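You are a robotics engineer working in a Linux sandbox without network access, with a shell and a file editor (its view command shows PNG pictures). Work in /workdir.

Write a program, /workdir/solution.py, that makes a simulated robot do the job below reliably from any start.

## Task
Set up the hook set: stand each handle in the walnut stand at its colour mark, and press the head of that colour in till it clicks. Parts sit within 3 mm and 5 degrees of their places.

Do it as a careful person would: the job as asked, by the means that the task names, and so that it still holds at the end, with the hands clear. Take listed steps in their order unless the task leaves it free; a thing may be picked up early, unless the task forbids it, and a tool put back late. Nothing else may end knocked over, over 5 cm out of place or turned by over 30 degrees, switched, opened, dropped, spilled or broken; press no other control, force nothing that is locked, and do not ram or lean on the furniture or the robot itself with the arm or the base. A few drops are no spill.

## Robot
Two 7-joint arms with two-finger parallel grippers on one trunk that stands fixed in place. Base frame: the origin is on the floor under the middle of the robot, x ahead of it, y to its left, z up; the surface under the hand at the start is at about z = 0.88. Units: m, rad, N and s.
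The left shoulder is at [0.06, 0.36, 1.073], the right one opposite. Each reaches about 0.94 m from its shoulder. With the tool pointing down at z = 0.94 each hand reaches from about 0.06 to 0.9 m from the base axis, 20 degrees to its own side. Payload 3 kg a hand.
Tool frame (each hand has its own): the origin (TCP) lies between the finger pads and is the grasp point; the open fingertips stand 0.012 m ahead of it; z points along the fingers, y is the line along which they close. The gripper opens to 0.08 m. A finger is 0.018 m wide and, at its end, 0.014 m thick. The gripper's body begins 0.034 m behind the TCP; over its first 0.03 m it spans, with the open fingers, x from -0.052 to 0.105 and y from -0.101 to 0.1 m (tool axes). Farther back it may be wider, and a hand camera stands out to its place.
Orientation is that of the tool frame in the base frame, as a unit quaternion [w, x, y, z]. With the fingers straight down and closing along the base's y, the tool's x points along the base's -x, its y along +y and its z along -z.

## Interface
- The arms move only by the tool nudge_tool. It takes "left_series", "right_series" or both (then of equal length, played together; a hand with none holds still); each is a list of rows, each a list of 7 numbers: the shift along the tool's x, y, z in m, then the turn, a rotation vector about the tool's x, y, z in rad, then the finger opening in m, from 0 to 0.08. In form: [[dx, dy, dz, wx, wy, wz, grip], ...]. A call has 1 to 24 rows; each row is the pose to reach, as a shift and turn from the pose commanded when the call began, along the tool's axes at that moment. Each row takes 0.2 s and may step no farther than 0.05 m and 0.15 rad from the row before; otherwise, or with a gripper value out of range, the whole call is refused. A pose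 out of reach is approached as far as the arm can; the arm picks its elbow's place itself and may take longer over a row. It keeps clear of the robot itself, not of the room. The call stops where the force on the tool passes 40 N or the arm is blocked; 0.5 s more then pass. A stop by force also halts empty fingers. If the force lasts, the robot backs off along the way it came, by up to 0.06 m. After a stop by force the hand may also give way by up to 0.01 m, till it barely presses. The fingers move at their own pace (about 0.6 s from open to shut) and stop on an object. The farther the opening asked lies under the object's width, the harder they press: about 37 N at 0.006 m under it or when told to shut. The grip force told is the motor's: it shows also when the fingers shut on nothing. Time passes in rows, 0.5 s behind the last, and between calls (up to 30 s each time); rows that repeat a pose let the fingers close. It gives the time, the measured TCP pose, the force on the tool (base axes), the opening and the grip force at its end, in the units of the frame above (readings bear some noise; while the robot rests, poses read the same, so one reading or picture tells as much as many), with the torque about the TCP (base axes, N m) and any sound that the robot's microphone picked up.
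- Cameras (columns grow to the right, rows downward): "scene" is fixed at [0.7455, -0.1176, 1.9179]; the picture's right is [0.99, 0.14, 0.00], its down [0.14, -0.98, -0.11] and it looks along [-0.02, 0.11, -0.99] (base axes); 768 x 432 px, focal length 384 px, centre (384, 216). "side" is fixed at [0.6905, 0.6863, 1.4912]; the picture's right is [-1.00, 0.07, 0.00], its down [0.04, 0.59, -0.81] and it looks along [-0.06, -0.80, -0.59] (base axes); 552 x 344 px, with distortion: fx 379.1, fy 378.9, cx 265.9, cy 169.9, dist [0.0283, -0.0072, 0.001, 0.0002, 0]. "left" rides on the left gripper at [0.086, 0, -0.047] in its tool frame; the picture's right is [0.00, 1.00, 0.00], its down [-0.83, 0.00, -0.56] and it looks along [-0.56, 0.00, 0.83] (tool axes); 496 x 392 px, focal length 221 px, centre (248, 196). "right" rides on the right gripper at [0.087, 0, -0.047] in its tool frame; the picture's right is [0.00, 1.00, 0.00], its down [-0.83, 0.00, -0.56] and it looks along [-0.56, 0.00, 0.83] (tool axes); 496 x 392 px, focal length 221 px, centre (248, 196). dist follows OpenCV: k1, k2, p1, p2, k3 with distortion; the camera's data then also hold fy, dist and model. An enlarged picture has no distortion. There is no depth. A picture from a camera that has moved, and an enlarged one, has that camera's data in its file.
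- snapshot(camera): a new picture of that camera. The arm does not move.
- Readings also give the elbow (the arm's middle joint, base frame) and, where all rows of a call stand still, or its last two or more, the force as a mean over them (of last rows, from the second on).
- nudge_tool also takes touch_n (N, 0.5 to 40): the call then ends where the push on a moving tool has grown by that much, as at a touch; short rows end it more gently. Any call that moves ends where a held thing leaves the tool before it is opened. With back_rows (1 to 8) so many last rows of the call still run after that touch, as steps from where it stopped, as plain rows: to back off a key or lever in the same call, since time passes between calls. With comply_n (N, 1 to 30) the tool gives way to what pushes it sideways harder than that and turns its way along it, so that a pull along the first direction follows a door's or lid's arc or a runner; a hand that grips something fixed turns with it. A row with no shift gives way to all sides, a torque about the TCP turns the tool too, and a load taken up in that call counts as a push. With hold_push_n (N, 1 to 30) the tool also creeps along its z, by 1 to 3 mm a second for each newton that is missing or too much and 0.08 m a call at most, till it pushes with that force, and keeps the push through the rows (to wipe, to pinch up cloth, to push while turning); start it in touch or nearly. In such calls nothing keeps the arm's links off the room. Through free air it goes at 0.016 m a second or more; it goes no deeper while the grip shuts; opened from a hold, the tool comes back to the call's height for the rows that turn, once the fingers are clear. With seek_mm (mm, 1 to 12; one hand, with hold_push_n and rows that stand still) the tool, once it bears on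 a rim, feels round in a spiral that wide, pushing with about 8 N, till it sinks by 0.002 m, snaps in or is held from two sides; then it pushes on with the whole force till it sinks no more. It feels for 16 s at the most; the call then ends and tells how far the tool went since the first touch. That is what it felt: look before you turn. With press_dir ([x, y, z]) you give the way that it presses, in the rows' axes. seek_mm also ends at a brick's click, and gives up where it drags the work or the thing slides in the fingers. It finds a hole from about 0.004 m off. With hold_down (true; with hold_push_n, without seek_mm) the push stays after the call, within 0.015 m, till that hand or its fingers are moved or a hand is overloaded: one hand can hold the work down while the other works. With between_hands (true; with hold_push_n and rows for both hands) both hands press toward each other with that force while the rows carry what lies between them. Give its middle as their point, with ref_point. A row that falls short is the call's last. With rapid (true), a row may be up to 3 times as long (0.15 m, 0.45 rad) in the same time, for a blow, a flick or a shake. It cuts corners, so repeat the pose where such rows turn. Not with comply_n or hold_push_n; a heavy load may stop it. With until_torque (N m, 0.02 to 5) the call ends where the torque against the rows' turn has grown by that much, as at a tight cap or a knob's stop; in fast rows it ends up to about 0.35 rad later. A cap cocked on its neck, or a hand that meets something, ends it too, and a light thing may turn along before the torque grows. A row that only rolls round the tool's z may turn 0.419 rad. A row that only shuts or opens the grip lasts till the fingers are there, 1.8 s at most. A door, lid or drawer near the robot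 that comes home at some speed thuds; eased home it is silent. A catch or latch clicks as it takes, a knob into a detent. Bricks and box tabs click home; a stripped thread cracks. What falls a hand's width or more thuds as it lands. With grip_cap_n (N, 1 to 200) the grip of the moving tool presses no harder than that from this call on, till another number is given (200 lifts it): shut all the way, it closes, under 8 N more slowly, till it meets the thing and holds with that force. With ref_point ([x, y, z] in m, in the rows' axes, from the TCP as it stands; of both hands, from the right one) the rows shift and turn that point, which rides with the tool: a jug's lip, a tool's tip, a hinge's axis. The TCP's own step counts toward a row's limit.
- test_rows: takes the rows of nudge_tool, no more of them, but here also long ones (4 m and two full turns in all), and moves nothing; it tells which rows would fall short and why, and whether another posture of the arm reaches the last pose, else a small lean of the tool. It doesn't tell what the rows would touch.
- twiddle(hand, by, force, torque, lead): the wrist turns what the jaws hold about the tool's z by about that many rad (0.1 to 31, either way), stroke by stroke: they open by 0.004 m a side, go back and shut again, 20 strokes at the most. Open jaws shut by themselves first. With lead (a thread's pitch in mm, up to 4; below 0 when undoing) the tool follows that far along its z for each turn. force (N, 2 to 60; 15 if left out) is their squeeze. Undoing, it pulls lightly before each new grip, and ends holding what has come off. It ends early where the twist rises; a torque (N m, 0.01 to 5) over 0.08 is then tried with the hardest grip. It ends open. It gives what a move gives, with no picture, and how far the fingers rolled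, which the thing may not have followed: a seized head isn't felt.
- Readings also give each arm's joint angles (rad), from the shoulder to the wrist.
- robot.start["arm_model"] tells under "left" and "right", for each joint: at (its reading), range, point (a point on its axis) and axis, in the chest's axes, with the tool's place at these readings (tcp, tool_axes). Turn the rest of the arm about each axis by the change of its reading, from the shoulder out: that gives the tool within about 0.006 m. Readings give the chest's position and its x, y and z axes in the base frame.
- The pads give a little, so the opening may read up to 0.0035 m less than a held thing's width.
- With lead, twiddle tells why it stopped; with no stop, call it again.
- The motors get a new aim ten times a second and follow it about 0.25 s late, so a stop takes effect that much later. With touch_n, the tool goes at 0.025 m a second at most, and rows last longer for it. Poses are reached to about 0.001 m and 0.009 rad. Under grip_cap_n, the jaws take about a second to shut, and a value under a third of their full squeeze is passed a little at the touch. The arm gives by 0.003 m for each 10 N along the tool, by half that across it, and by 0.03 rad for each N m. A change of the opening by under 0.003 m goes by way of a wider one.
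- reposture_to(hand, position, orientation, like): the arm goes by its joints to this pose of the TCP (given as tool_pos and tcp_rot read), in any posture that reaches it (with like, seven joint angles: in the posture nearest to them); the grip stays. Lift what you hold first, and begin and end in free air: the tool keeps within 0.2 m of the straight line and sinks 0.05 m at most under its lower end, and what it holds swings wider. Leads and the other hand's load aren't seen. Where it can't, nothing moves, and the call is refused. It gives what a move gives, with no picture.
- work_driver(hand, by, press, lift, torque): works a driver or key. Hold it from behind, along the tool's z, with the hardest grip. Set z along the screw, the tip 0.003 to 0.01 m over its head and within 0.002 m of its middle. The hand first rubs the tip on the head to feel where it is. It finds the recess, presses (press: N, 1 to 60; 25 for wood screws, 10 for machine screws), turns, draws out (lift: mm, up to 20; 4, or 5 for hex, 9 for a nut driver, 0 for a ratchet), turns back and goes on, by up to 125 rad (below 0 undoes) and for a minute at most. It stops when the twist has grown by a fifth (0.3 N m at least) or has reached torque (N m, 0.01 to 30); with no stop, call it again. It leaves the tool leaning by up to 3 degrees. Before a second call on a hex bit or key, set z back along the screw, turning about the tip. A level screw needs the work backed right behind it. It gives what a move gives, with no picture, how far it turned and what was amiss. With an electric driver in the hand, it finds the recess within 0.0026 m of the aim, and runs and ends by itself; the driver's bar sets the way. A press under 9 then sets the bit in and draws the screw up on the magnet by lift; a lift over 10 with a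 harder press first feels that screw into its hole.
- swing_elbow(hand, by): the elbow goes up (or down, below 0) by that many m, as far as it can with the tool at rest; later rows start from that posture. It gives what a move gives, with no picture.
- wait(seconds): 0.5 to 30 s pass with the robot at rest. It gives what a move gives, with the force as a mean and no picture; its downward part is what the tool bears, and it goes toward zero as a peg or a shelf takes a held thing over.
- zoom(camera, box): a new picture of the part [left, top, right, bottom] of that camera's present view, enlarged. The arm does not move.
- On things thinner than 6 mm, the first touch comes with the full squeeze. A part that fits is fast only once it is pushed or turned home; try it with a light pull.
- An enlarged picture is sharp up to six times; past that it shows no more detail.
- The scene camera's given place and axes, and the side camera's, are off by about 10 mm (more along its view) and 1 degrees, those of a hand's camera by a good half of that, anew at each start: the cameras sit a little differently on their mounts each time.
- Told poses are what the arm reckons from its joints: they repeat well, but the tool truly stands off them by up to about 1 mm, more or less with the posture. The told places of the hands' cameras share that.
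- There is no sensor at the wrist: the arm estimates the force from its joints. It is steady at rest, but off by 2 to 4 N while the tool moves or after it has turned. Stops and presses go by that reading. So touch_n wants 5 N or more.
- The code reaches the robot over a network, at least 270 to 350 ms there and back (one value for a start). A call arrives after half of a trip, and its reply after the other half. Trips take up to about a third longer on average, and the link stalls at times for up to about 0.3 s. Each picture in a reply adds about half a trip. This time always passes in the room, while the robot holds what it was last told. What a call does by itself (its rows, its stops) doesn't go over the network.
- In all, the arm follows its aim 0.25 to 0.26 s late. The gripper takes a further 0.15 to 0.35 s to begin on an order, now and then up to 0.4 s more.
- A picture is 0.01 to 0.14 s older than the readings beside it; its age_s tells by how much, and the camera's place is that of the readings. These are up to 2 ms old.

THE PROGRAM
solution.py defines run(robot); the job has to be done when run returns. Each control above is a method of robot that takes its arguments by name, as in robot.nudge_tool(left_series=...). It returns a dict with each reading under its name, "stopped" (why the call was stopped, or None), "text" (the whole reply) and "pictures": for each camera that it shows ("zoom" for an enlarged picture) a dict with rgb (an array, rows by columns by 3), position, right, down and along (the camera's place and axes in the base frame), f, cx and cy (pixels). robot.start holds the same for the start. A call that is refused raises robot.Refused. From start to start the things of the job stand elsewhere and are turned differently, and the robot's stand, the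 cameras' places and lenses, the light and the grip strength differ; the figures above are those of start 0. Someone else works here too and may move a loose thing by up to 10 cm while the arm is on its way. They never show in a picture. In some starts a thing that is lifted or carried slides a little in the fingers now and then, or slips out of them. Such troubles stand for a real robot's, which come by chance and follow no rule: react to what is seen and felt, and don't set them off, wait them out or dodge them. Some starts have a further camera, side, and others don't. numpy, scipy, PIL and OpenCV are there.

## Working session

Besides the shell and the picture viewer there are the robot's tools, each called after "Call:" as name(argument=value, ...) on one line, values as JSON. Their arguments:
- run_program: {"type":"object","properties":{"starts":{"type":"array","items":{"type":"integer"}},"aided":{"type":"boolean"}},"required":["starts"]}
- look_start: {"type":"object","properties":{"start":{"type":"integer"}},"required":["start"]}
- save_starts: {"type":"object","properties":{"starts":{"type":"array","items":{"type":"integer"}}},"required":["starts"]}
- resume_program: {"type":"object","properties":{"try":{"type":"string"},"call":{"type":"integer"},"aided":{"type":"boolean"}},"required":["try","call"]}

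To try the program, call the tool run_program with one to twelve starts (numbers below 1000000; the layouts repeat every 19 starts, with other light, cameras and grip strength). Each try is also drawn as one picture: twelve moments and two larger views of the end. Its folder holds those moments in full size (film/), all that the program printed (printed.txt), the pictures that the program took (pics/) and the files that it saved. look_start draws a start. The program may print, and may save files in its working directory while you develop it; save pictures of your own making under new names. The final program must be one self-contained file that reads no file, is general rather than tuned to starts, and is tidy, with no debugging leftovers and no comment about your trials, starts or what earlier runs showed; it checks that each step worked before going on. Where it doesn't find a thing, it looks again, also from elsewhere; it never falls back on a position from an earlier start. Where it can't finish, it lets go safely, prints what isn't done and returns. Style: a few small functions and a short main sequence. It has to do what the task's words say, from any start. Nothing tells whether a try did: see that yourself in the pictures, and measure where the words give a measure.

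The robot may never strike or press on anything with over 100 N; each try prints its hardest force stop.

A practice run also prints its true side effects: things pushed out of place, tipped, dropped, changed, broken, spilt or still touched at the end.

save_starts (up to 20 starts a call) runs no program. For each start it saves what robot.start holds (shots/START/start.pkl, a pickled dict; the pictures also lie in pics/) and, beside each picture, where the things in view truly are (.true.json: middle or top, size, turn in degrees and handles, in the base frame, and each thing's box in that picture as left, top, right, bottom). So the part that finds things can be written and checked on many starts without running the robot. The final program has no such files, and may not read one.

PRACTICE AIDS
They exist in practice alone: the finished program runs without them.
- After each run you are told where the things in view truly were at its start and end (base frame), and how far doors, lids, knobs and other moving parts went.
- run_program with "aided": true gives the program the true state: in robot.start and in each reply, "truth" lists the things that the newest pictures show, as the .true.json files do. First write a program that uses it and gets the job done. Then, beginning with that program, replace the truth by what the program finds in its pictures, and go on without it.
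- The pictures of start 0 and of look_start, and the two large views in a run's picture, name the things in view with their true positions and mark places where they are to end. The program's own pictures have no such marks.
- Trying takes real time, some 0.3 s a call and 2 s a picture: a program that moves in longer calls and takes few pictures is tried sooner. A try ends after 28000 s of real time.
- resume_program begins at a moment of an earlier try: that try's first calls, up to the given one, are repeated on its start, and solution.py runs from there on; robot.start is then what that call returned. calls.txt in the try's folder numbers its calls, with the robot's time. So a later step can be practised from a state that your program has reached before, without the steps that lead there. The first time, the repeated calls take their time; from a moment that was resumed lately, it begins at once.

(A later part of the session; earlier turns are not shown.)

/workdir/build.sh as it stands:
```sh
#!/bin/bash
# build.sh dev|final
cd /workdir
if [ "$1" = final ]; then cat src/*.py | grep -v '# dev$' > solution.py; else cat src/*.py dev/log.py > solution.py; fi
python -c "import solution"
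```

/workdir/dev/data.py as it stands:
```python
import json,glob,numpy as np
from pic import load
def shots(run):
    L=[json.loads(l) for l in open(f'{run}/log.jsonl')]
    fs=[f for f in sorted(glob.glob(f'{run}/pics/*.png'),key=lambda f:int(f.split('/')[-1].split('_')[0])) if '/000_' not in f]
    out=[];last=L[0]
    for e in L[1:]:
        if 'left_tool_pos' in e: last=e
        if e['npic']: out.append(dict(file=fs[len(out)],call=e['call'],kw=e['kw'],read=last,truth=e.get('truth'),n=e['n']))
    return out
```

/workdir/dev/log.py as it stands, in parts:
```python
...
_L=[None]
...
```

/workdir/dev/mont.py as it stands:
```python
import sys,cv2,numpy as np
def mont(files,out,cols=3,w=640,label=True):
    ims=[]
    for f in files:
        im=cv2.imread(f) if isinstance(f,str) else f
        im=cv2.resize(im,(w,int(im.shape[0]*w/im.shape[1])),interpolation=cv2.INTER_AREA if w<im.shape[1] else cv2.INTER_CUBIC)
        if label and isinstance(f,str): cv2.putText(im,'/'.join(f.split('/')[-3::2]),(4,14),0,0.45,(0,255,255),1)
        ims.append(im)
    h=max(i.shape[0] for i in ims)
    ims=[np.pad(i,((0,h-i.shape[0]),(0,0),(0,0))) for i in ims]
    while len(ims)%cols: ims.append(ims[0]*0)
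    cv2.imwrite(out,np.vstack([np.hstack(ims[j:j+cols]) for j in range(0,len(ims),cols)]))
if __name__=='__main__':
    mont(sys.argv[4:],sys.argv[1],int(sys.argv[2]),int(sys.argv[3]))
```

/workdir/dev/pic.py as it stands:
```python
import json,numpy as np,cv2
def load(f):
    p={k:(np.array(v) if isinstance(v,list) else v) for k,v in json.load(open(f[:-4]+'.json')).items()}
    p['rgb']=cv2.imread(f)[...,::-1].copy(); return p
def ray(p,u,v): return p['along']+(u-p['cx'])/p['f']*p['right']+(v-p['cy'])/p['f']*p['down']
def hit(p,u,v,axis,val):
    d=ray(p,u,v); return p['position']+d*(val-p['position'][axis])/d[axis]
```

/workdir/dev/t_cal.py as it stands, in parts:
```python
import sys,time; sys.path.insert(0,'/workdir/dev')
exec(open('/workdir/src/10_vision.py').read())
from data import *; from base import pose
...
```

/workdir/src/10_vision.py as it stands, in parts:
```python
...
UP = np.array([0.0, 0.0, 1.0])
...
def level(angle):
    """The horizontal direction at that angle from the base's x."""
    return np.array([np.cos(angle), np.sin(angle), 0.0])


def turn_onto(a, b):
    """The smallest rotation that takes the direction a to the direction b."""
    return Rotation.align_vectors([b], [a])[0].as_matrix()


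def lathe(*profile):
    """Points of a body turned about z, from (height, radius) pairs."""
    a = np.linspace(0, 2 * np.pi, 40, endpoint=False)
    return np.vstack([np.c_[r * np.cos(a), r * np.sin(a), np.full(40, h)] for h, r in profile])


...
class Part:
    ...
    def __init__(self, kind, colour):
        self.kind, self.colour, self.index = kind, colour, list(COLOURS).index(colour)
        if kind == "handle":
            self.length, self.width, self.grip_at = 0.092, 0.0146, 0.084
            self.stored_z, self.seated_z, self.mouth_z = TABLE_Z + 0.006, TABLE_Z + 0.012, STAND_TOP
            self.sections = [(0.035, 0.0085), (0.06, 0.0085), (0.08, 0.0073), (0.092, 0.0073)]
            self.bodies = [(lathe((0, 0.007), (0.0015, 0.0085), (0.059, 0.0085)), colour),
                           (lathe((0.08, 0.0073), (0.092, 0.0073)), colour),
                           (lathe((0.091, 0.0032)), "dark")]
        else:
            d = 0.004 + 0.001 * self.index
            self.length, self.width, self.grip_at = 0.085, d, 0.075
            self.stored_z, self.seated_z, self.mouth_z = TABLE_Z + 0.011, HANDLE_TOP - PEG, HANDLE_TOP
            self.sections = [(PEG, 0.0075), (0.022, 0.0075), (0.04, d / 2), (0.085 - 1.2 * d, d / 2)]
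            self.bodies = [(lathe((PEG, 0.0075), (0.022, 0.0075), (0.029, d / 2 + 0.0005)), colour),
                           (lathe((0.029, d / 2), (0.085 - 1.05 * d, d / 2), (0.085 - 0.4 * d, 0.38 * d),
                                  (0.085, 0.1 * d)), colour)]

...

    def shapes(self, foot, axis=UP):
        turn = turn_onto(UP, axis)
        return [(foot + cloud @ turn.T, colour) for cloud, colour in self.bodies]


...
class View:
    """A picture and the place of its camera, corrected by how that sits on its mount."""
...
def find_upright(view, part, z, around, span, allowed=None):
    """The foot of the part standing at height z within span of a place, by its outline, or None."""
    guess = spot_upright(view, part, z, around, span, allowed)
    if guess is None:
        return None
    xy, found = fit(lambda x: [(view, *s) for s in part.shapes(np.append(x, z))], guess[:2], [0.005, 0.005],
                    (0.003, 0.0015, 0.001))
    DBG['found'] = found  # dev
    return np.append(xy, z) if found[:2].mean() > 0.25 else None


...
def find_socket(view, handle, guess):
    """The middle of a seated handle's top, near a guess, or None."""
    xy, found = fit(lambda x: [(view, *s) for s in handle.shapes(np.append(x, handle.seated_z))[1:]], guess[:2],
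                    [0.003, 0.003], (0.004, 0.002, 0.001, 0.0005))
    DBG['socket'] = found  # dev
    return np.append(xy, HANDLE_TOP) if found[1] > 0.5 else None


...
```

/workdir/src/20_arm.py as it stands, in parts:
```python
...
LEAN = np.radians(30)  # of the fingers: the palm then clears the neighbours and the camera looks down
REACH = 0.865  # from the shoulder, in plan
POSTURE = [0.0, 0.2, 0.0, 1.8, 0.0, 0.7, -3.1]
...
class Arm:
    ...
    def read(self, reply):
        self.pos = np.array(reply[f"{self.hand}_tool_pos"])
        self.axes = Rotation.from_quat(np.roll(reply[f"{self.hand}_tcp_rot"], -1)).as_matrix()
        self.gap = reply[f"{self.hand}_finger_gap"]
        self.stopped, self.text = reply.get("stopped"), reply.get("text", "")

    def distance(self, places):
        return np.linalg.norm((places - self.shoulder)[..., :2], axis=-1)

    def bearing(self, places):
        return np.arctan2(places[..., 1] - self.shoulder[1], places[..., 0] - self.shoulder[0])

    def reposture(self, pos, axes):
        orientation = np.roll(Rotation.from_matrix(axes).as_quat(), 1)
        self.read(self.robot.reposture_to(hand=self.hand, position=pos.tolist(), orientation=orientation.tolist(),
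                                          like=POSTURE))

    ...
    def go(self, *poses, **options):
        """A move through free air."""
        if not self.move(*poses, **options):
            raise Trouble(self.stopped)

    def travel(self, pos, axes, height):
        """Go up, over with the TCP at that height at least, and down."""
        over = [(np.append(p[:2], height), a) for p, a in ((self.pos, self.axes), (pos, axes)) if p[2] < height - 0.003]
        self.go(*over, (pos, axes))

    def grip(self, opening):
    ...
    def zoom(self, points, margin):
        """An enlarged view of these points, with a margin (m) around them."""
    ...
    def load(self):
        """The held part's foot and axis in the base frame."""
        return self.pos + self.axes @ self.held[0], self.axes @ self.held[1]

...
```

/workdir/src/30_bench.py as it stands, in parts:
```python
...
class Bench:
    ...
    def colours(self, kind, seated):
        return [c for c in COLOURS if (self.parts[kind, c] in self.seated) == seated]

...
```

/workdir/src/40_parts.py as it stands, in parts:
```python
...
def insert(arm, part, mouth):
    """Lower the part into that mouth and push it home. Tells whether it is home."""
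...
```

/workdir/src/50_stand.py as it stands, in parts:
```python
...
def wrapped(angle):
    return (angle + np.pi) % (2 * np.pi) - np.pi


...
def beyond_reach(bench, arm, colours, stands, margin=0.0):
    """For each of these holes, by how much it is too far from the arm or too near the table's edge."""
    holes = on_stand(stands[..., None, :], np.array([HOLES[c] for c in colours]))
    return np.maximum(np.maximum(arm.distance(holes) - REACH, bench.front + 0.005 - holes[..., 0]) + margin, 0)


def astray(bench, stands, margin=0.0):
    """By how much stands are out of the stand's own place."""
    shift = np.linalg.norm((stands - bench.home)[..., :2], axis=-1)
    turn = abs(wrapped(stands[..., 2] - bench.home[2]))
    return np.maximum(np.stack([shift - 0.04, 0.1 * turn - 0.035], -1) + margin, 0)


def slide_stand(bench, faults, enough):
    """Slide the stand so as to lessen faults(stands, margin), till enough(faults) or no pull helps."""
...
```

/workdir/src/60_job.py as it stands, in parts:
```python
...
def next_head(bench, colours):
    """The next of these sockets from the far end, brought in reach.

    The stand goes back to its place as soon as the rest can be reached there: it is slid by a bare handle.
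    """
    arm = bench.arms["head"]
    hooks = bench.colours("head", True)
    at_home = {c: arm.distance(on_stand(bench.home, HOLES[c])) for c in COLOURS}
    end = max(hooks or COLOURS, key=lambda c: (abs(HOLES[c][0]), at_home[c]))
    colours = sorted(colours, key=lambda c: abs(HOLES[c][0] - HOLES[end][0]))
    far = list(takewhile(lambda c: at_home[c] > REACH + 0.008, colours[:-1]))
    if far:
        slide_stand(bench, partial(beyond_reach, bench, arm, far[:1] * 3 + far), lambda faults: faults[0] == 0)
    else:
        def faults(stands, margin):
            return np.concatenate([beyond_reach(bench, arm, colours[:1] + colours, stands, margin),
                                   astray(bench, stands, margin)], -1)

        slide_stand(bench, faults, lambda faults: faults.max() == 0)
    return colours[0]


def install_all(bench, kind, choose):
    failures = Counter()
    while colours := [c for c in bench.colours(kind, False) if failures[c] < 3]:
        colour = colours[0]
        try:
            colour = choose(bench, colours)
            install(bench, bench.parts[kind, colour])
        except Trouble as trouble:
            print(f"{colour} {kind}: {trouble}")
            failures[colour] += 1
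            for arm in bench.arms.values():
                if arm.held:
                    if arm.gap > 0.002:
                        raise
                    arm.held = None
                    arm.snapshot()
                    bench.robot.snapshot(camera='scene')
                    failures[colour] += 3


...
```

```bash
cd /workdir && python - <<'E'
def sub(f,a,b):
    s=open(f).read(); assert a in s,(f,a); open(f,'w').write(s.replace(a,b))
sub('src/20_arm.py','REACH = 0.865  # from the shoulder, in plan','REACH = 0.875  # from the shoulder, in plan, at the height of the parts')
sub('src/20_arm.py','''        over = [(np.append(p[:2], height), a) for p, a in ((self.pos, self.axes), (pos, axes)) if p[2] < height - 0.003]
        self.go(*over, (pos, axes))
''','''        over = [(np.append(p[:2], height), a) for p, a in ((self.pos, self.axes), (pos, axes)) if p[2] < height - 0.003]
        self.go(*[(self.in_reach(p), a) for p, a in over + [(pos, axes)]])
''')
sub('src/20_arm.py','''    def reposture(''','''    def in_reach(self, pos):
        """That place of the TCP, drawn in as far as the shorter reach at its height asks."""
        reach = 0.173 + np.sqrt(0.719 ** 2 - (pos[2] - 0.935) ** 2)
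        return pos - max(self.distance(pos) - reach, 0) * level(self.bearing(pos))

    def reposture(''')
sub('src/60_job.py','''    far = list(takewhile(lambda c: at_home[c] > REACH + 0.008, colours[:-1]))
    if far:
        slide_stand(bench, partial(beyond_reach, bench, arm, far[:1] * 3 + far), lambda faults: faults[0] == 0)
    else:
        def faults(stands, margin):
            return np.concatenate([beyond_reach(bench, arm, colours[:1] + colours, stands, margin),
                                   astray(bench, stands, margin)], -1)

        slide_stand(bench, faults, lambda faults: faults.max() == 0)
''','''    far = list(takewhile(lambda c: at_home[c] > REACH + 0.018, colours[:-1]))

    def faults(stands, margin):
        shifted, turned = astray(bench, stands, margin)
        wanted = colours[:1] * 2 + (far or colours)
        return np.concatenate([turned, shifted * (not far), beyond_reach(bench, arm, wanted, stands, margin)], -1)

    slide_stand(bench, faults, lambda faults: faults[:3].max() == 0)
''')
sub('src/50_stand.py','''    """By how much stands are out of the stand's own place."""
    shift = np.linalg.norm((stands - bench.home)[..., :2], axis=-1)
    turn = abs(wrapped(stands[..., 2] - bench.home[2]))
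    return np.maximum(np.stack([shift - 0.04, 0.1 * turn - 0.035], -1) + margin, 0)
''','''    """By how much stands are shifted, and their ends turned, too far out of the stand's own place."""
    shift = np.linalg.norm((stands - bench.home)[..., :2], axis=-1, keepdims=True)
    turn = abs(wrapped(stands[..., 2:] - bench.home[2]))
    return np.maximum(shift - 0.043 + margin, 0), np.maximum(0.1 * (turn - 0.35) + margin, 0)
''')
E
cat > dev/ed.py <<'E'
def sub(f,a,b):
    f='/workdir/'+f; s=open(f).read(); assert s.count(a)==1,(f,a,s.count(a)); open(f,'w').write(s.replace(a,b))
def func(f,name,new):
    """replace a top-level def/class"""
    import re
    f='/workdir/'+f; s=open(f).read(); m=re.search(r'^(def|class) '+name+r'\b.*?(?=^\S|\Z)',s,re.S|re.M); assert m,name
    tail='\n\n\n' if m.end()<len(s) else '\n'
    open(f,'w').write(s[:m.start()]+(new.strip('\n')+tail if new.strip() else '')+s[m.end():])
E
./build.sh dev; (python dev/t_plan.py [0] > /tmp/p0 & python dev/t_plan.py [1] > /tmp/p1; wait; cat /tmp/p0 /tmp/p1 | sed 's/front 0.5.. //')
```

```text
0 0 [ 0.79 -0.06 -1.08] 3210[R3 11]654|[R4 8]6543210| off 0.028 8 room 0.020 0.020
1 0 front 0.619 [ 0.86 -0.06  0.  ] 210[L2 12]543[L0 4]6|[L5 2]654[R3 12][L0 3]3210| off 0.032 -10 room 0.014 0.014
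2 0 [ 0.8  -0.02  2.9 ] 3456[R3 11]012|0[R4 8]123456| off 0.037 -0 room 0.030 0.030
3 0 [ 0.84  0.06 -1.34] 43210[L4 6]65|[L2 5]0123[R4 6]456| off 0.042 5 room 0.042 0.022
4 0 [0.82 0.05 0.82] 6543210|[R3 12]654[L3 10]3210| off 0.023 6 room 0.027 0.008
5 0 [0.8  0.05 2.46] 23456[L5 7]01|[L2 4]0123456| off 0.028 -6 room 0.033 0.033
6 0 [0.9  0.02 1.75] 56[L5 12]1234[L2 2]0|[L2 12][L4 11][L4 2]654321[R0 2]0| off 0.090 5 room 0.008 0.008
7 0 [0.84 0.06 1.43] 0123456|[L4 10]654[R3 6]3210| off 0.033 9 room 0.039 0.014
8 0 front 0.604 [0.78 0.08 3.  ] 123456[R3 5]0|[L2 4]01[R3 6]23456| off 0.025 -5 room 0.069 0.055
9 0 front 0.624 [ 0.81  0.09 -0.93] 43210[L3 6]65|[L3 2]654[R3 4]3210| off 0.031 -5 room 0.056 0.046
10 0 [ 0.88 -0.02 -1.59] 0[L0 12]321[L2 11]654|[L6 10]0123[R6 6][R4 10][R4 11][R4 5]456| off 0.038 11 room 0.034 0.016
11 0 [ 0.78  0.05 -2.86] 123456[L4 4]0|[R3 6]01[R3 7]23456| off 0.029 1 room 0.041 0.041
12 0 [0.78 0.03 0.16] 543210[R4 4]6|[L6 9]65[R0 7]43210| off 0.033 4 room 0.045 0.036
13 0 [0.8  0.08 0.84] 6543210|[R2 4][L2 10]654[R2 11]3210| off 0.019 -2 room 0.021 0.021
14 0 [ 0.76 -0.02 -0.7 ] 43210[L2 7]65|[L0 4]6543210| off 0.037 -2 room 0.062 0.062
15 0 [ 0.79 -0.06 -2.98] 3456[L3 10]012|0[R4 8]123456| off 0.028 6 room 0.031 0.031
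16 0 [ 0.87  0.03 -1.48] 210[L1 11]43[R2 9]65|[R6 9]01234[R5 4][R6 8][R5 9]56| off 0.146 16 room 0.045 0.016
17 0 [ 0.8   0.04 -2.58] 123456[R3 4]0|[R2 9]01[R3 9]23456| off 0.031 -5 room 0.031 0.027
18 0 [0.8  0.03 2.06] 123456[R2 5]0|[R5 2]0123456| off 0.034 -5 room 0.043 0.039
0 1 [ 0.83 -0.04 -1.02] 3210[L3 12]54[L0 2]6|[L3 11]6543210| off 0.029 -1 room 0.037 0.037
1 1 front 0.619 [0.82 0.01 0.25] 43210[L4 7]65|[L4 8]654[L3 11]3210| off 0.030 10 room 0.044 0.033
2 1 [ 0.77 -0.06  3.09] 23456[L2 9]01|[R1 7]0123456| off 0.031 -8 room 0.037 0.037
3 1 [ 0.93  0.03 -1.58] 0(!!30)1(!!40)2(!!52)3(!!66)4(!!82)5(!!99)6(!!118)|0(!!153)1(!!131)2(!!110)3(!!91)4(!!74)5(!!58)6(!!44)| off 0.000 0 room 0.013 0.013
4 1 [0.78 0.07 0.97] 6543210|[R3 9]65[R0 6]43210| off 0.025 4 room 0.053 0.017
5 1 [0.73 0.08 2.28] 0123456|0123456| off 0.000 0 room 0.084 0.084
6 1 [0.92 0.07 1.64] 456[L4 12]0123|[L6 12][R2 12][L4 3]654321[R0 11][R0 11][R0 6]0| off 0.034 -2 room 0.012 0.012
7 1 [0.76 0.05 1.43] 0123456|[L5 4]6543210| off 0.023 8 room 0.012 0.010
8 1 front 0.604 [0.83 0.13 3.3 ] 23456[R4 7]01|[L4 11]0123[L6 12][L6 3]456| off 0.024 -3 room 0.026 0.016
9 1 front 0.624 [ 0.88  0.07 -0.77] 210[L2 12]543[L5 2]6|[L4 5]654321[R0 12][L0 9][R0 11]0| off 0.049 -1 room 0.015 0.015
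10 1 [ 0.87  0.04 -1.36] 210[L2 12]543[L5 5]6|0123456| off 0.150 13 room 0.045 0.024
11 1 [ 0.8   0.1  -2.86] 123456[R3 5]0|[R2 8]012[L3 10]3456| off 0.031 -3 room 0.016 0.009
12 1 [0.75 0.12 0.04] 6543210|[L5 10]65[L4 6]43210| off 0.033 -9 room 0.071 0.060
13 1 [0.82 0.12 0.62] 543210[R2 2]6|[L4 12][R4 4]6543[R2 12][L2 2]210| off 0.034 12 room 0.018 0.018
14 1 [ 0.85 -0.07 -0.95] 210[R2 12]43[R4 6]65|6[R4 12][L0 2]543210| off 0.029 6 room 0.016 0.016
15 1 [ 0.74 -0.08 -3.19] 23456[L2 7]01|[R2 4]0123456| off 0.032 4 room 0.055 0.055
16 1 [ 0.83  0.09 -1.68] 6543210|[L5 10][L1 6]0123[R6 7][R4 12][R5 3]456| off 0.031 -13 room 0.037 0.017
17 1 [ 0.74  0.02 -2.7 ] 0123456|[L0 5]0[R5 2]123456| off 0.030 3 room 0.071 0.071
18 1 [0.72 0.04 2.05] 0123456|6543210| off 0.000 0 room 0.048 0.048
```

Call:
run_program(starts=[0], aided=true)

```text
start 0: the program ran to its end; ended at 470 s after 238 calls; force stops 0; side effects: hookset head yellow is still touched; picture: runs/010_start0/film.png
truly, at the start (base frame, m): walnut hook stand middle [0.792, -0.062, 0.902], turned -62.0 degrees; hook handle middle [0.707, 0.315, 0.932], turned -57.0 degrees; hook handle middle [0.68, 0.268, 0.932], turned -57.0 degrees; hook handle middle [0.76, 0.234, 0.932], turned -57.0 degrees; hook handle middle [0.733, 0.188, 0.932], turned -57.0 degrees; hook handle middle [0.654, 0.308, 0.932], turned -57.0 degrees; hook handle middle [0.734, 0.274, 0.932], turned -57.0 degrees; hook handle middle [0.707, 0.228, 0.932], turned -57.0 degrees; hook head middle [0.786, -0.371, 0.933], turned -89.0 degrees; hook head middle [0.834, -0.346, 0.933], turned -89.0 degrees; hook head middle [0.785, -0.275, 0.933], turned -89.0 degrees; hook head middle [0.833, -0.298, 0.933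], turned -89.0 degrees; hook head middle [0.834, -0.394, 0.933], turned -89.0 degrees; hook head middle [0.787, -0.419, 0.933], turned -89.0 degrees; hook head middle [0.785, -0.323, 0.933], turned -89.0 degrees; handle block middle [0.714, 0.261, 0.895], turned -57.0 degrees
truly, at the end (base frame, m): walnut hook stand middle [0.768, -0.047, 0.902], turned -55.0 degrees; hook handle middle [0.704, 0.068, 0.938], turned -70.0 degrees; hook handle middle [0.729, 0.032, 0.938], turned -66.0 degrees; hook handle middle [0.76, 0.234, 0.932], turned -57.0 degrees; hook handle middle [0.779, -0.039, 0.938], turned -69.0 degrees; hook handle middle [0.805, -0.075, 0.938], turned -88.0 degrees; hook handle middle [0.83, -0.112, 0.938], turned -87.0 degrees; hook handle middle [0.855, -0.148, 0.938], turned -83.0 degrees; hook head middle [0.786, -0.371, 0.933], turned -89.0 degrees; hook head middle [0.834, -0.347, 0.933], turned -89.0 degrees; hook head middle [0.664, -0.42, 1.187], turned -97.0 degrees; hook head middle [0.78, -0.039, 1.013], turned -70.0 degrees; hook head middle [0.805, -0.075, 1.014], turned -66.0 degrees; hook head middle [0.83, -0.112, 1.014], turned -66.0 degrees; hook head middle [0.855, -0.148, 1.014], turned -77.0 degrees; handle block middle [0.714, 0.261, 0.895], turned -57.0 degrees
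```

```bash
cd /workdir && grep -v '^ *$' runs/010_start0/printed.txt | cut -c1-200
```

```text
#4 home [ 0.801  -0.0588 -1.0764]
#16 mount [ 0.314   7.9233 19.8303  0.0976 -7.3535  1.3683] [ 0.7904 -0.063  -1.0794  0.9241] [0.9643 0.7946 0.9182 0.9435 0.9643 0.8631]
#17 home [ 0.7903 -0.0629 -1.079 ]
#17 front 0.57
#32 mount [ 1.0841 -4.4231  2.5973  0.8684 -0.0927 -8.5644] [ 0.7914 -0.0623 -1.0786  0.9249] [0.997  0.9598 0.8899 0.9821 0.7411 0.9673]
#33 home [ 0.7914 -0.0627 -1.0785]
#33 front 0.57
#37 take green handle [0.7325 0.1874 0.886 ] 0.608 [0.2917 0.7083 0.9583]
#40 gap 0.0146
#44 held green handle [-0.1982  0.2759  0.1039 -1.7197  1.109 ] [0.5833 0.2708 0.9792] [ 0.8036 -0.056   1.048 ]
#46 over [-0.7218  0.2974  6.6963]
#47 press 8 -0.0037 True False
#51 take yellow handle None 0.6371 [0.1875 0.2917 0.0625]
yellow handle: it is not where it was seen
#55 take yellow handle None 0.6517 [0.125  0.3125 0.3125]
yellow handle: it is not where it was seen
#59 take yellow handle None 0.6465 [0.1667 0.3333 0.25  ]
yellow handle: it is not where it was seen
#61 take orange handle [0.6827 0.2673 0.886 ] 0.6433 [0.2708 0.3542 0.0833]
#64 gap 0.0146
#68 held orange handle [ 3.1607  0.7004 -0.0075  0.5899  7.4854] [0.6042 0.25   0.875 ] [0.7604 0.0226 1.0475]
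#69 over [0.0725 0.3248 5.9934]
#70 press 8 -0.4066 True False
#74 take red handle [0.707  0.3142 0.886 ] 0.6265 [0.25   0.7083 0.9375]
#77 gap 0.0143
#81 held red handle [ 0.8999  0.239  -0.5452  8.6846 -2.9221] [0.4375 0.4167 1.    ] [0.7402 0.0597 1.0453]
#82 over [-0.1227 -0.2534  7.1511]
#83 press 8 -0.3489 True False
#90 take green handle [ 0.8027 -0.0563  0.892 ] 0.5386 [0.375  0.2083 1.    ]
#93 gap 0.0143
#96 pull right green [ 0.7914 -0.0627 -1.0788] [-0.0953  0.055   0.    ] [ 0.6966 -0.0085 -1.0115] None
#100 pulled [ 0.6984 -0.0098 -0.8689] [ 0.0018 -0.0013  0.1427]
#103 take pink handle [0.7064 0.2276 0.886 ] 0.615 [0.4375 0.6667 0.9583]
#106 gap 0.0146
#110 held pink handle [ 0.2576 -0.0984 -0.149  17.5664  2.8806] [0.4375 0.3333 0.9792] [ 0.7943 -0.102   1.0471]
#112 over [0.2533 0.01   5.9416]
#113 press 8 0.0542 True False
#117 take purple handle [0.7333 0.2743 0.886 ] 0.5902 [0.3333 0.6875 0.9583]
#120 gap 0.0143
#124 held purple handle [-0.5014  0.3412 -0.1393  0.3817  1.2412] [0.6667 0.4167 1.    ] [ 0.7658 -0.0673  1.0459]
#125 over [0.2592 0.0378 6.5647]
#126 press 8 -0.0387 True False
#130 take blue handle [0.6538 0.3078 0.886 ] 0.6448 [0.125  0.6458 0.9375]
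#133 gap 0.0143
#137 held blue handle [ 0.6594 -0.1403 -0.0696  4.548  -0.1591] [0.4792 0.2917 0.9792] [ 0.7381 -0.0339  1.0457]
#139 over [ 0.1713 -0.314   5.526 ]
#140 press 8 -0.1691 True False
#147 take green handle [0.7108 0.     0.892 ] 0.5914 [0.3542 0.6667 1.    ]
#150 gap 0.0143
#152 pull left green [ 0.6992 -0.009  -0.8683] [ 0.0693 -0.04    0.    ] [ 0.768  -0.0484 -0.9211] None
#156 pulled [ 0.7674 -0.0482 -0.961 ] [-0.0007  0.0002 -0.0399]
#161 take pink head [ 0.7843 -0.324   0.891 ] 0.3951 [0.7083 0.375 ]
#164 gap 0.009
#168 held pink head [-0.4285  0.6034  0.107  -5.1021  3.9687] [0.4375 0.375 ] [ 0.8549 -0.1486  1.1018]
#168 socket [ 0.6374 -0.0188  0.    ] [0.5417 0.8958]
#169 over [0.0093 0.5429 5.8199]
#170 press 7 4.6249 True False
#171 press 20 0.0249 True True
#175 take purple head [ 0.7854 -0.4202  0.891 ] 0.4562 [0.7292 0.4167]
#178 gap 0.0078
#182 held purple head [0.5788 0.8048 0.1872 0.4112 1.2159] [0.375  0.4167] [ 0.8271 -0.1135  1.1147]
#182 socket [ 0.4808 -0.3193  0.    ] [0.5833 0.9583]
#183 over [-0.2142 -0.0667  6.5906]
#184 press 7 4.7926 True False
#185 press 20 -0.3062 True True
#189 take blue head [ 0.8332 -0.3957  0.891 ] 0.8174 [0.625  0.3333]
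#192 gap 0.007
#196 held blue head [ 1.3759  0.8106 -1.5463  9.5652  0.9682] [0.3958 0.1667] [ 0.8017 -0.0775  1.1134]
#196 socket [ 0.2831 -0.3045  0.    ] [0.5833 1.    ]
#197 over [ 0.3235 -0.5985  5.7573]
#198 press 7 2.8595 True False
#199 press 20 -1.6373 True True
#203 take green head [ 0.832  -0.2996  0.891 ] 0.8483 [0.7083 0.3542]
#206 gap 0.0059
#210 held green head [ 0.716   0.4767  0.0383 -1.9469 -1.346 ] [0.4375 0.2292] [ 0.7768 -0.0419  1.1153]
#210 socket [-0.0383  0.2105  0.    ] [0.6042 0.8958]
#211 over [ 0.0349 -0.225   6.3387]
#212 press 7 4.6398 True False
#213 press 20 -0.0536 True True
#217 take yellow head None 0.3243 [0.   0.25]
yellow head: it is not where it was seen
#221 take yellow head [ 0.7838 -0.2764  0.891 ] 0.3216 [0.75   0.5417]
#224 gap 0.005
#228 held yellow head [ -0.4064  -0.0216   1.6171 -21.5238   2.6503] [0.5833 0.375 ] [ 0.7526 -0.0049  1.1164]
#228 socket None [0.0208 0.1875]
#231 held yellow head [-0.8744  0.4615  0.1248 -1.113  -1.2318] [0.5625 0.3333] [ 0.7529 -0.0049  1.1151]
#231 socket None [0.1042 0.2292]
#234 held yellow head [ 0.6629  0.0022  0.2351 -0.4788 -0.8969] [0.5625 0.3542] [ 0.7525 -0.0048  1.1142]
#234 socket None [0.0625 0.2917]
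#237 held yellow head [-0.4632  0.3935 -0.097  -3.0928 -0.3606] [0.5625 0.3333] [ 0.7529 -0.0042  1.1152]
#237 socket None [0.0625 0.    ]
yellow head: it does not come in line with its place
it does not come in line with its place
not done: ['yellow handle', 'red head', 'orange head', 'yellow head']
cpu 11.10388281
```

```bash
cd /workdir && cat >> dev/log.py <<'E'
import pickle as _pk
_View=View.__init__
def _vi(s,picture,white,mount):
    _View(s,picture,white,mount); s._src=(_L[0].n if _L[0] else 0,np.array(white),np.array(mount))
View.__init__=_vi
def _rec(name):
    f=globals()[name]
    def g(view,*a):
        r=f(view,*a)
        if _L[0]:
            with open('vis.pkl','ab') as o: _pk.dump(dict(fn=name,src=view._src,args=[(x.kind,x.colour) if isinstance(x,Part) else None if callable(x) else x for x in a],res=r,truth=_L[0].truth),o)
        return r
    globals()[name]=g
for _n in ('find_upright','find_held','find_socket','find_stand','find_lying'):
    if _n in globals(): _rec(_n)
E
python dev/mont.py /tmp/a.png 6 290 runs/010_start0/pics/{037,051,061,068,130,090,168,196,217,221,228,210}_zoom.png; python -c "
import cv2,glob,json
for f in sorted(glob.glob('runs/010_start0/pics/*zoom.png'))[::6]: print(cv2.imread(f).shape,json.load(open(f[:-3]+'json'))['f'])"
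```

```text
(392, 496, 3) 733.2
(392, 496, 3) 500.1
(392, 496, 3) 733.2
(392, 496, 3) 453.0
(392, 496, 3) 448.3
(392, 496, 3) 460.2[ WARN:0@0.011] global loadsave.cpp:275 findDecoder imread_('runs/010_start0/pics/037_zoom.png'): can't open/read file: check file path/integrity
Traceback (most recent call last):
  File "/workdir/dev/mont.py", line 14, in <module>
    mont(sys.argv[4:],sys.argv[1],int(sys.argv[2]),int(sys.argv[3]))
    ~~~~^^^^^^^^^^^^^^^^^^^^^^^^^^^^^^^^^^^^^^^^^^^^^^^^^^^^^^^^^^^^
  File "/workdir/dev/mont.py", line 6, in mont
    im=cv2.resize(im,(w,int(im.shape[0]*w/im.shape[1])),interpolation=cv2.INTER_AREA if w<im.shape[1] else cv2.INTER_CUBIC)
                            ^^^^^^^^
AttributeError: 'NoneType' object has no attribute 'shape'
```

View /tmp/a.png

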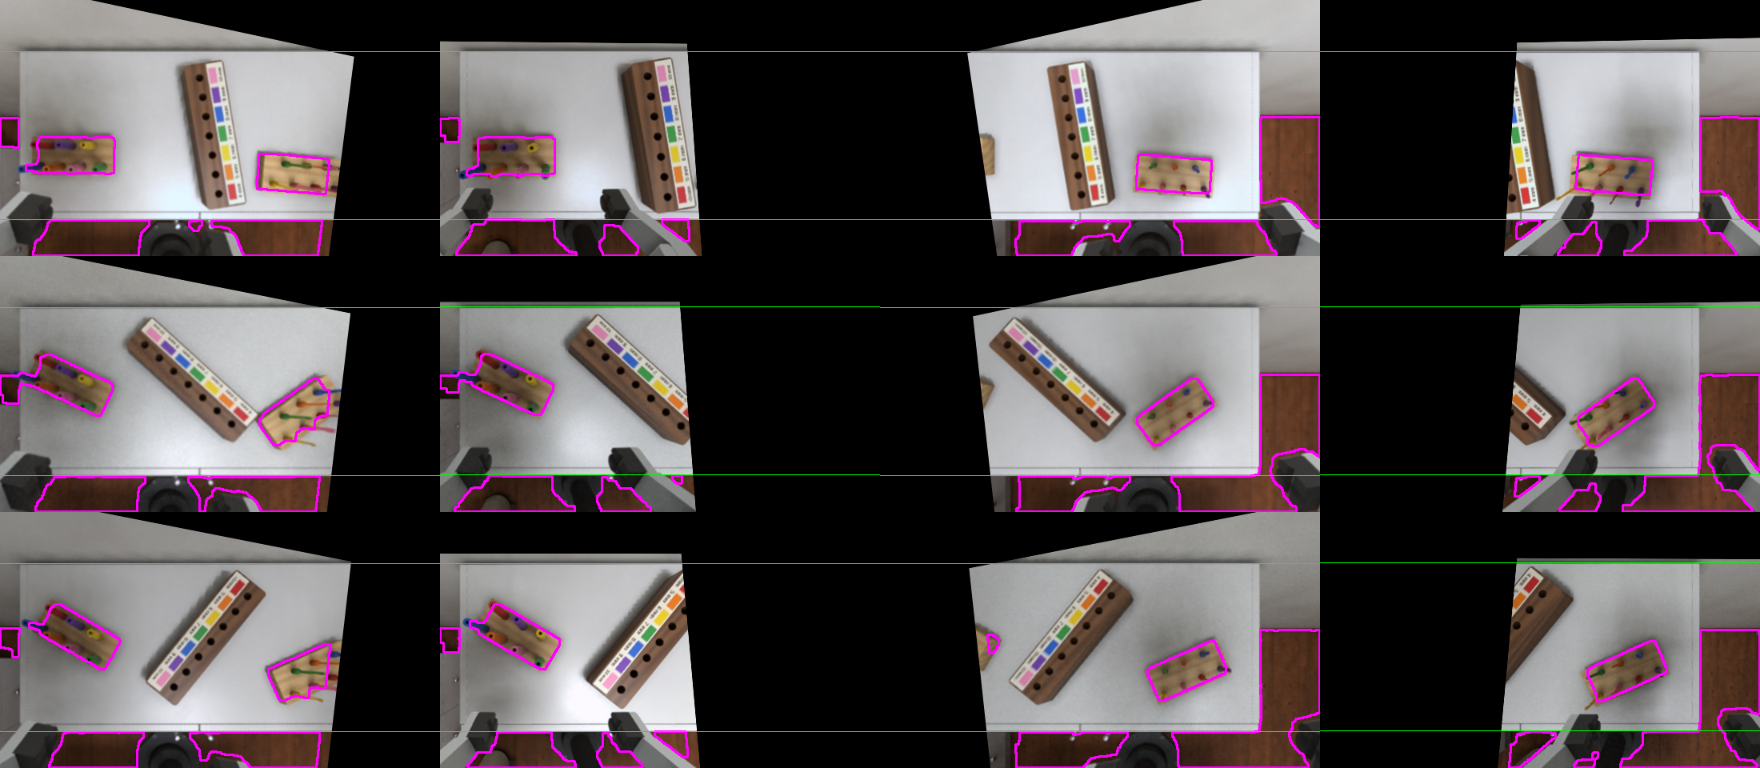

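```bash
cd /workdir && cat > dev/see.py <<'E'
"""see.py run cols width n n n  -> /tmp/a.png montage of pictures by wrapper call number"""
import sys; sys.path.insert(0,'/workdir/dev')
from data import *; from mont import mont
run=glob.glob(f'/workdir/runs/{sys.argv[1]}')[0]; S={e['n']:e['file'] for e in shots(run)}
mont([S[int(n)] for n in sys.argv[4:]],'/tmp/a.png',int(sys.argv[2]),int(sys.argv[3]))
E
rm /tmp/a.png; ls runs/010_start0/pics | grep zoom.png | head -4; python dev/see.py 010* 4 400 37 51 61 68 130 90 168 196 217 221 228 210 && ls /tmp/a.png
```

```text
047_zoom.png
056_zoom.png
066_zoom.png
071_zoom.png
/tmp/a.png
```

View /tmp/a.png

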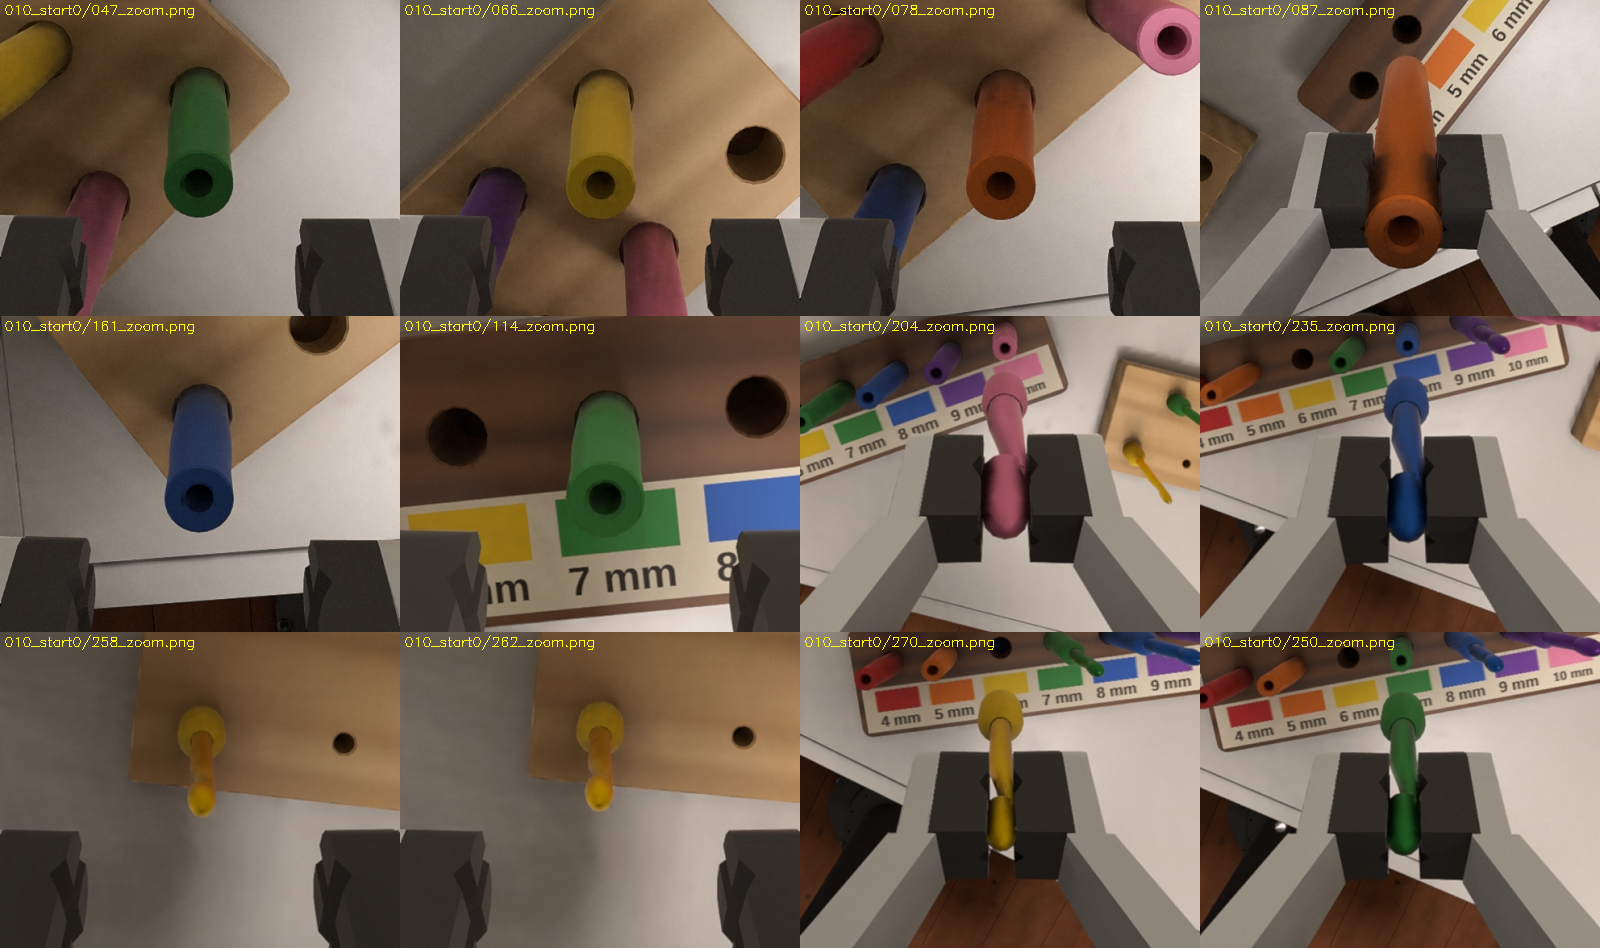

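```bash
cd /workdir && python - <<'E'
import sys; sys.path.insert(0,'dev')
from ed import *
V='src/10_vision.py'
sub(V,'''            self.bodies = [(lathe((0, 0.007), (0.0015, 0.0085), (0.059, 0.0085)), colour),
                           (lathe((0.08, 0.0073), (0.092, 0.0073)), colour),
''','''            self.bodies = [(lathe((0, 0.007), (0.0015, 0.0085), (0.055, 0.0085), (0.092, 0.0073)), colour),
''')
sub(V,'''    def shapes(self, foot, axis=UP):
        turn = turn_onto(UP, axis)
        return [(foot + cloud @ turn.T, colour) for cloud, colour in self.bodies]
''','''    def shapes(self, foot, axis=UP, sunk=0.0):
        """What shows of the part when it is sunk that deep in a hole, as (convex point cloud, colour) pairs."""
        turn = turn_onto(UP, axis)
        return [(foot + np.maximum(cloud, [-1, -1, sunk]) @ turn.T, colour) for cloud, colour in self.bodies]
''')
sub(V,'''part.shapes(np.append(x, z))], guess[:2], [0.005, 0.005],
                    (0.003, 0.0015, 0.001))''','''part.shapes(np.append(x, z), UP, part.sections[0][0])],
                    guess[:2], [0.005, 0.005], (0.006, 0.003, 0.0015, 0.001))''')
sub(V,"[(0.035, 0.0085), (0.06","[(0.028, 0.0085), (0.06")
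sub(V,"handle.shapes(np.append(x, handle.seated_z))[1:]], guess[:2],\n                    [0.003","handle.shapes(np.append(x, handle.seated_z), UP, 0.032)],\n                    guess[:2], [0.003")
sub('src/60_job.py',"if failures[c] < 3]:","if failures[c] < 3 and (kind == 'handle' or c in bench.colours('handle', True))]:")
E
./build.sh dev
```

```text
(no output)
```

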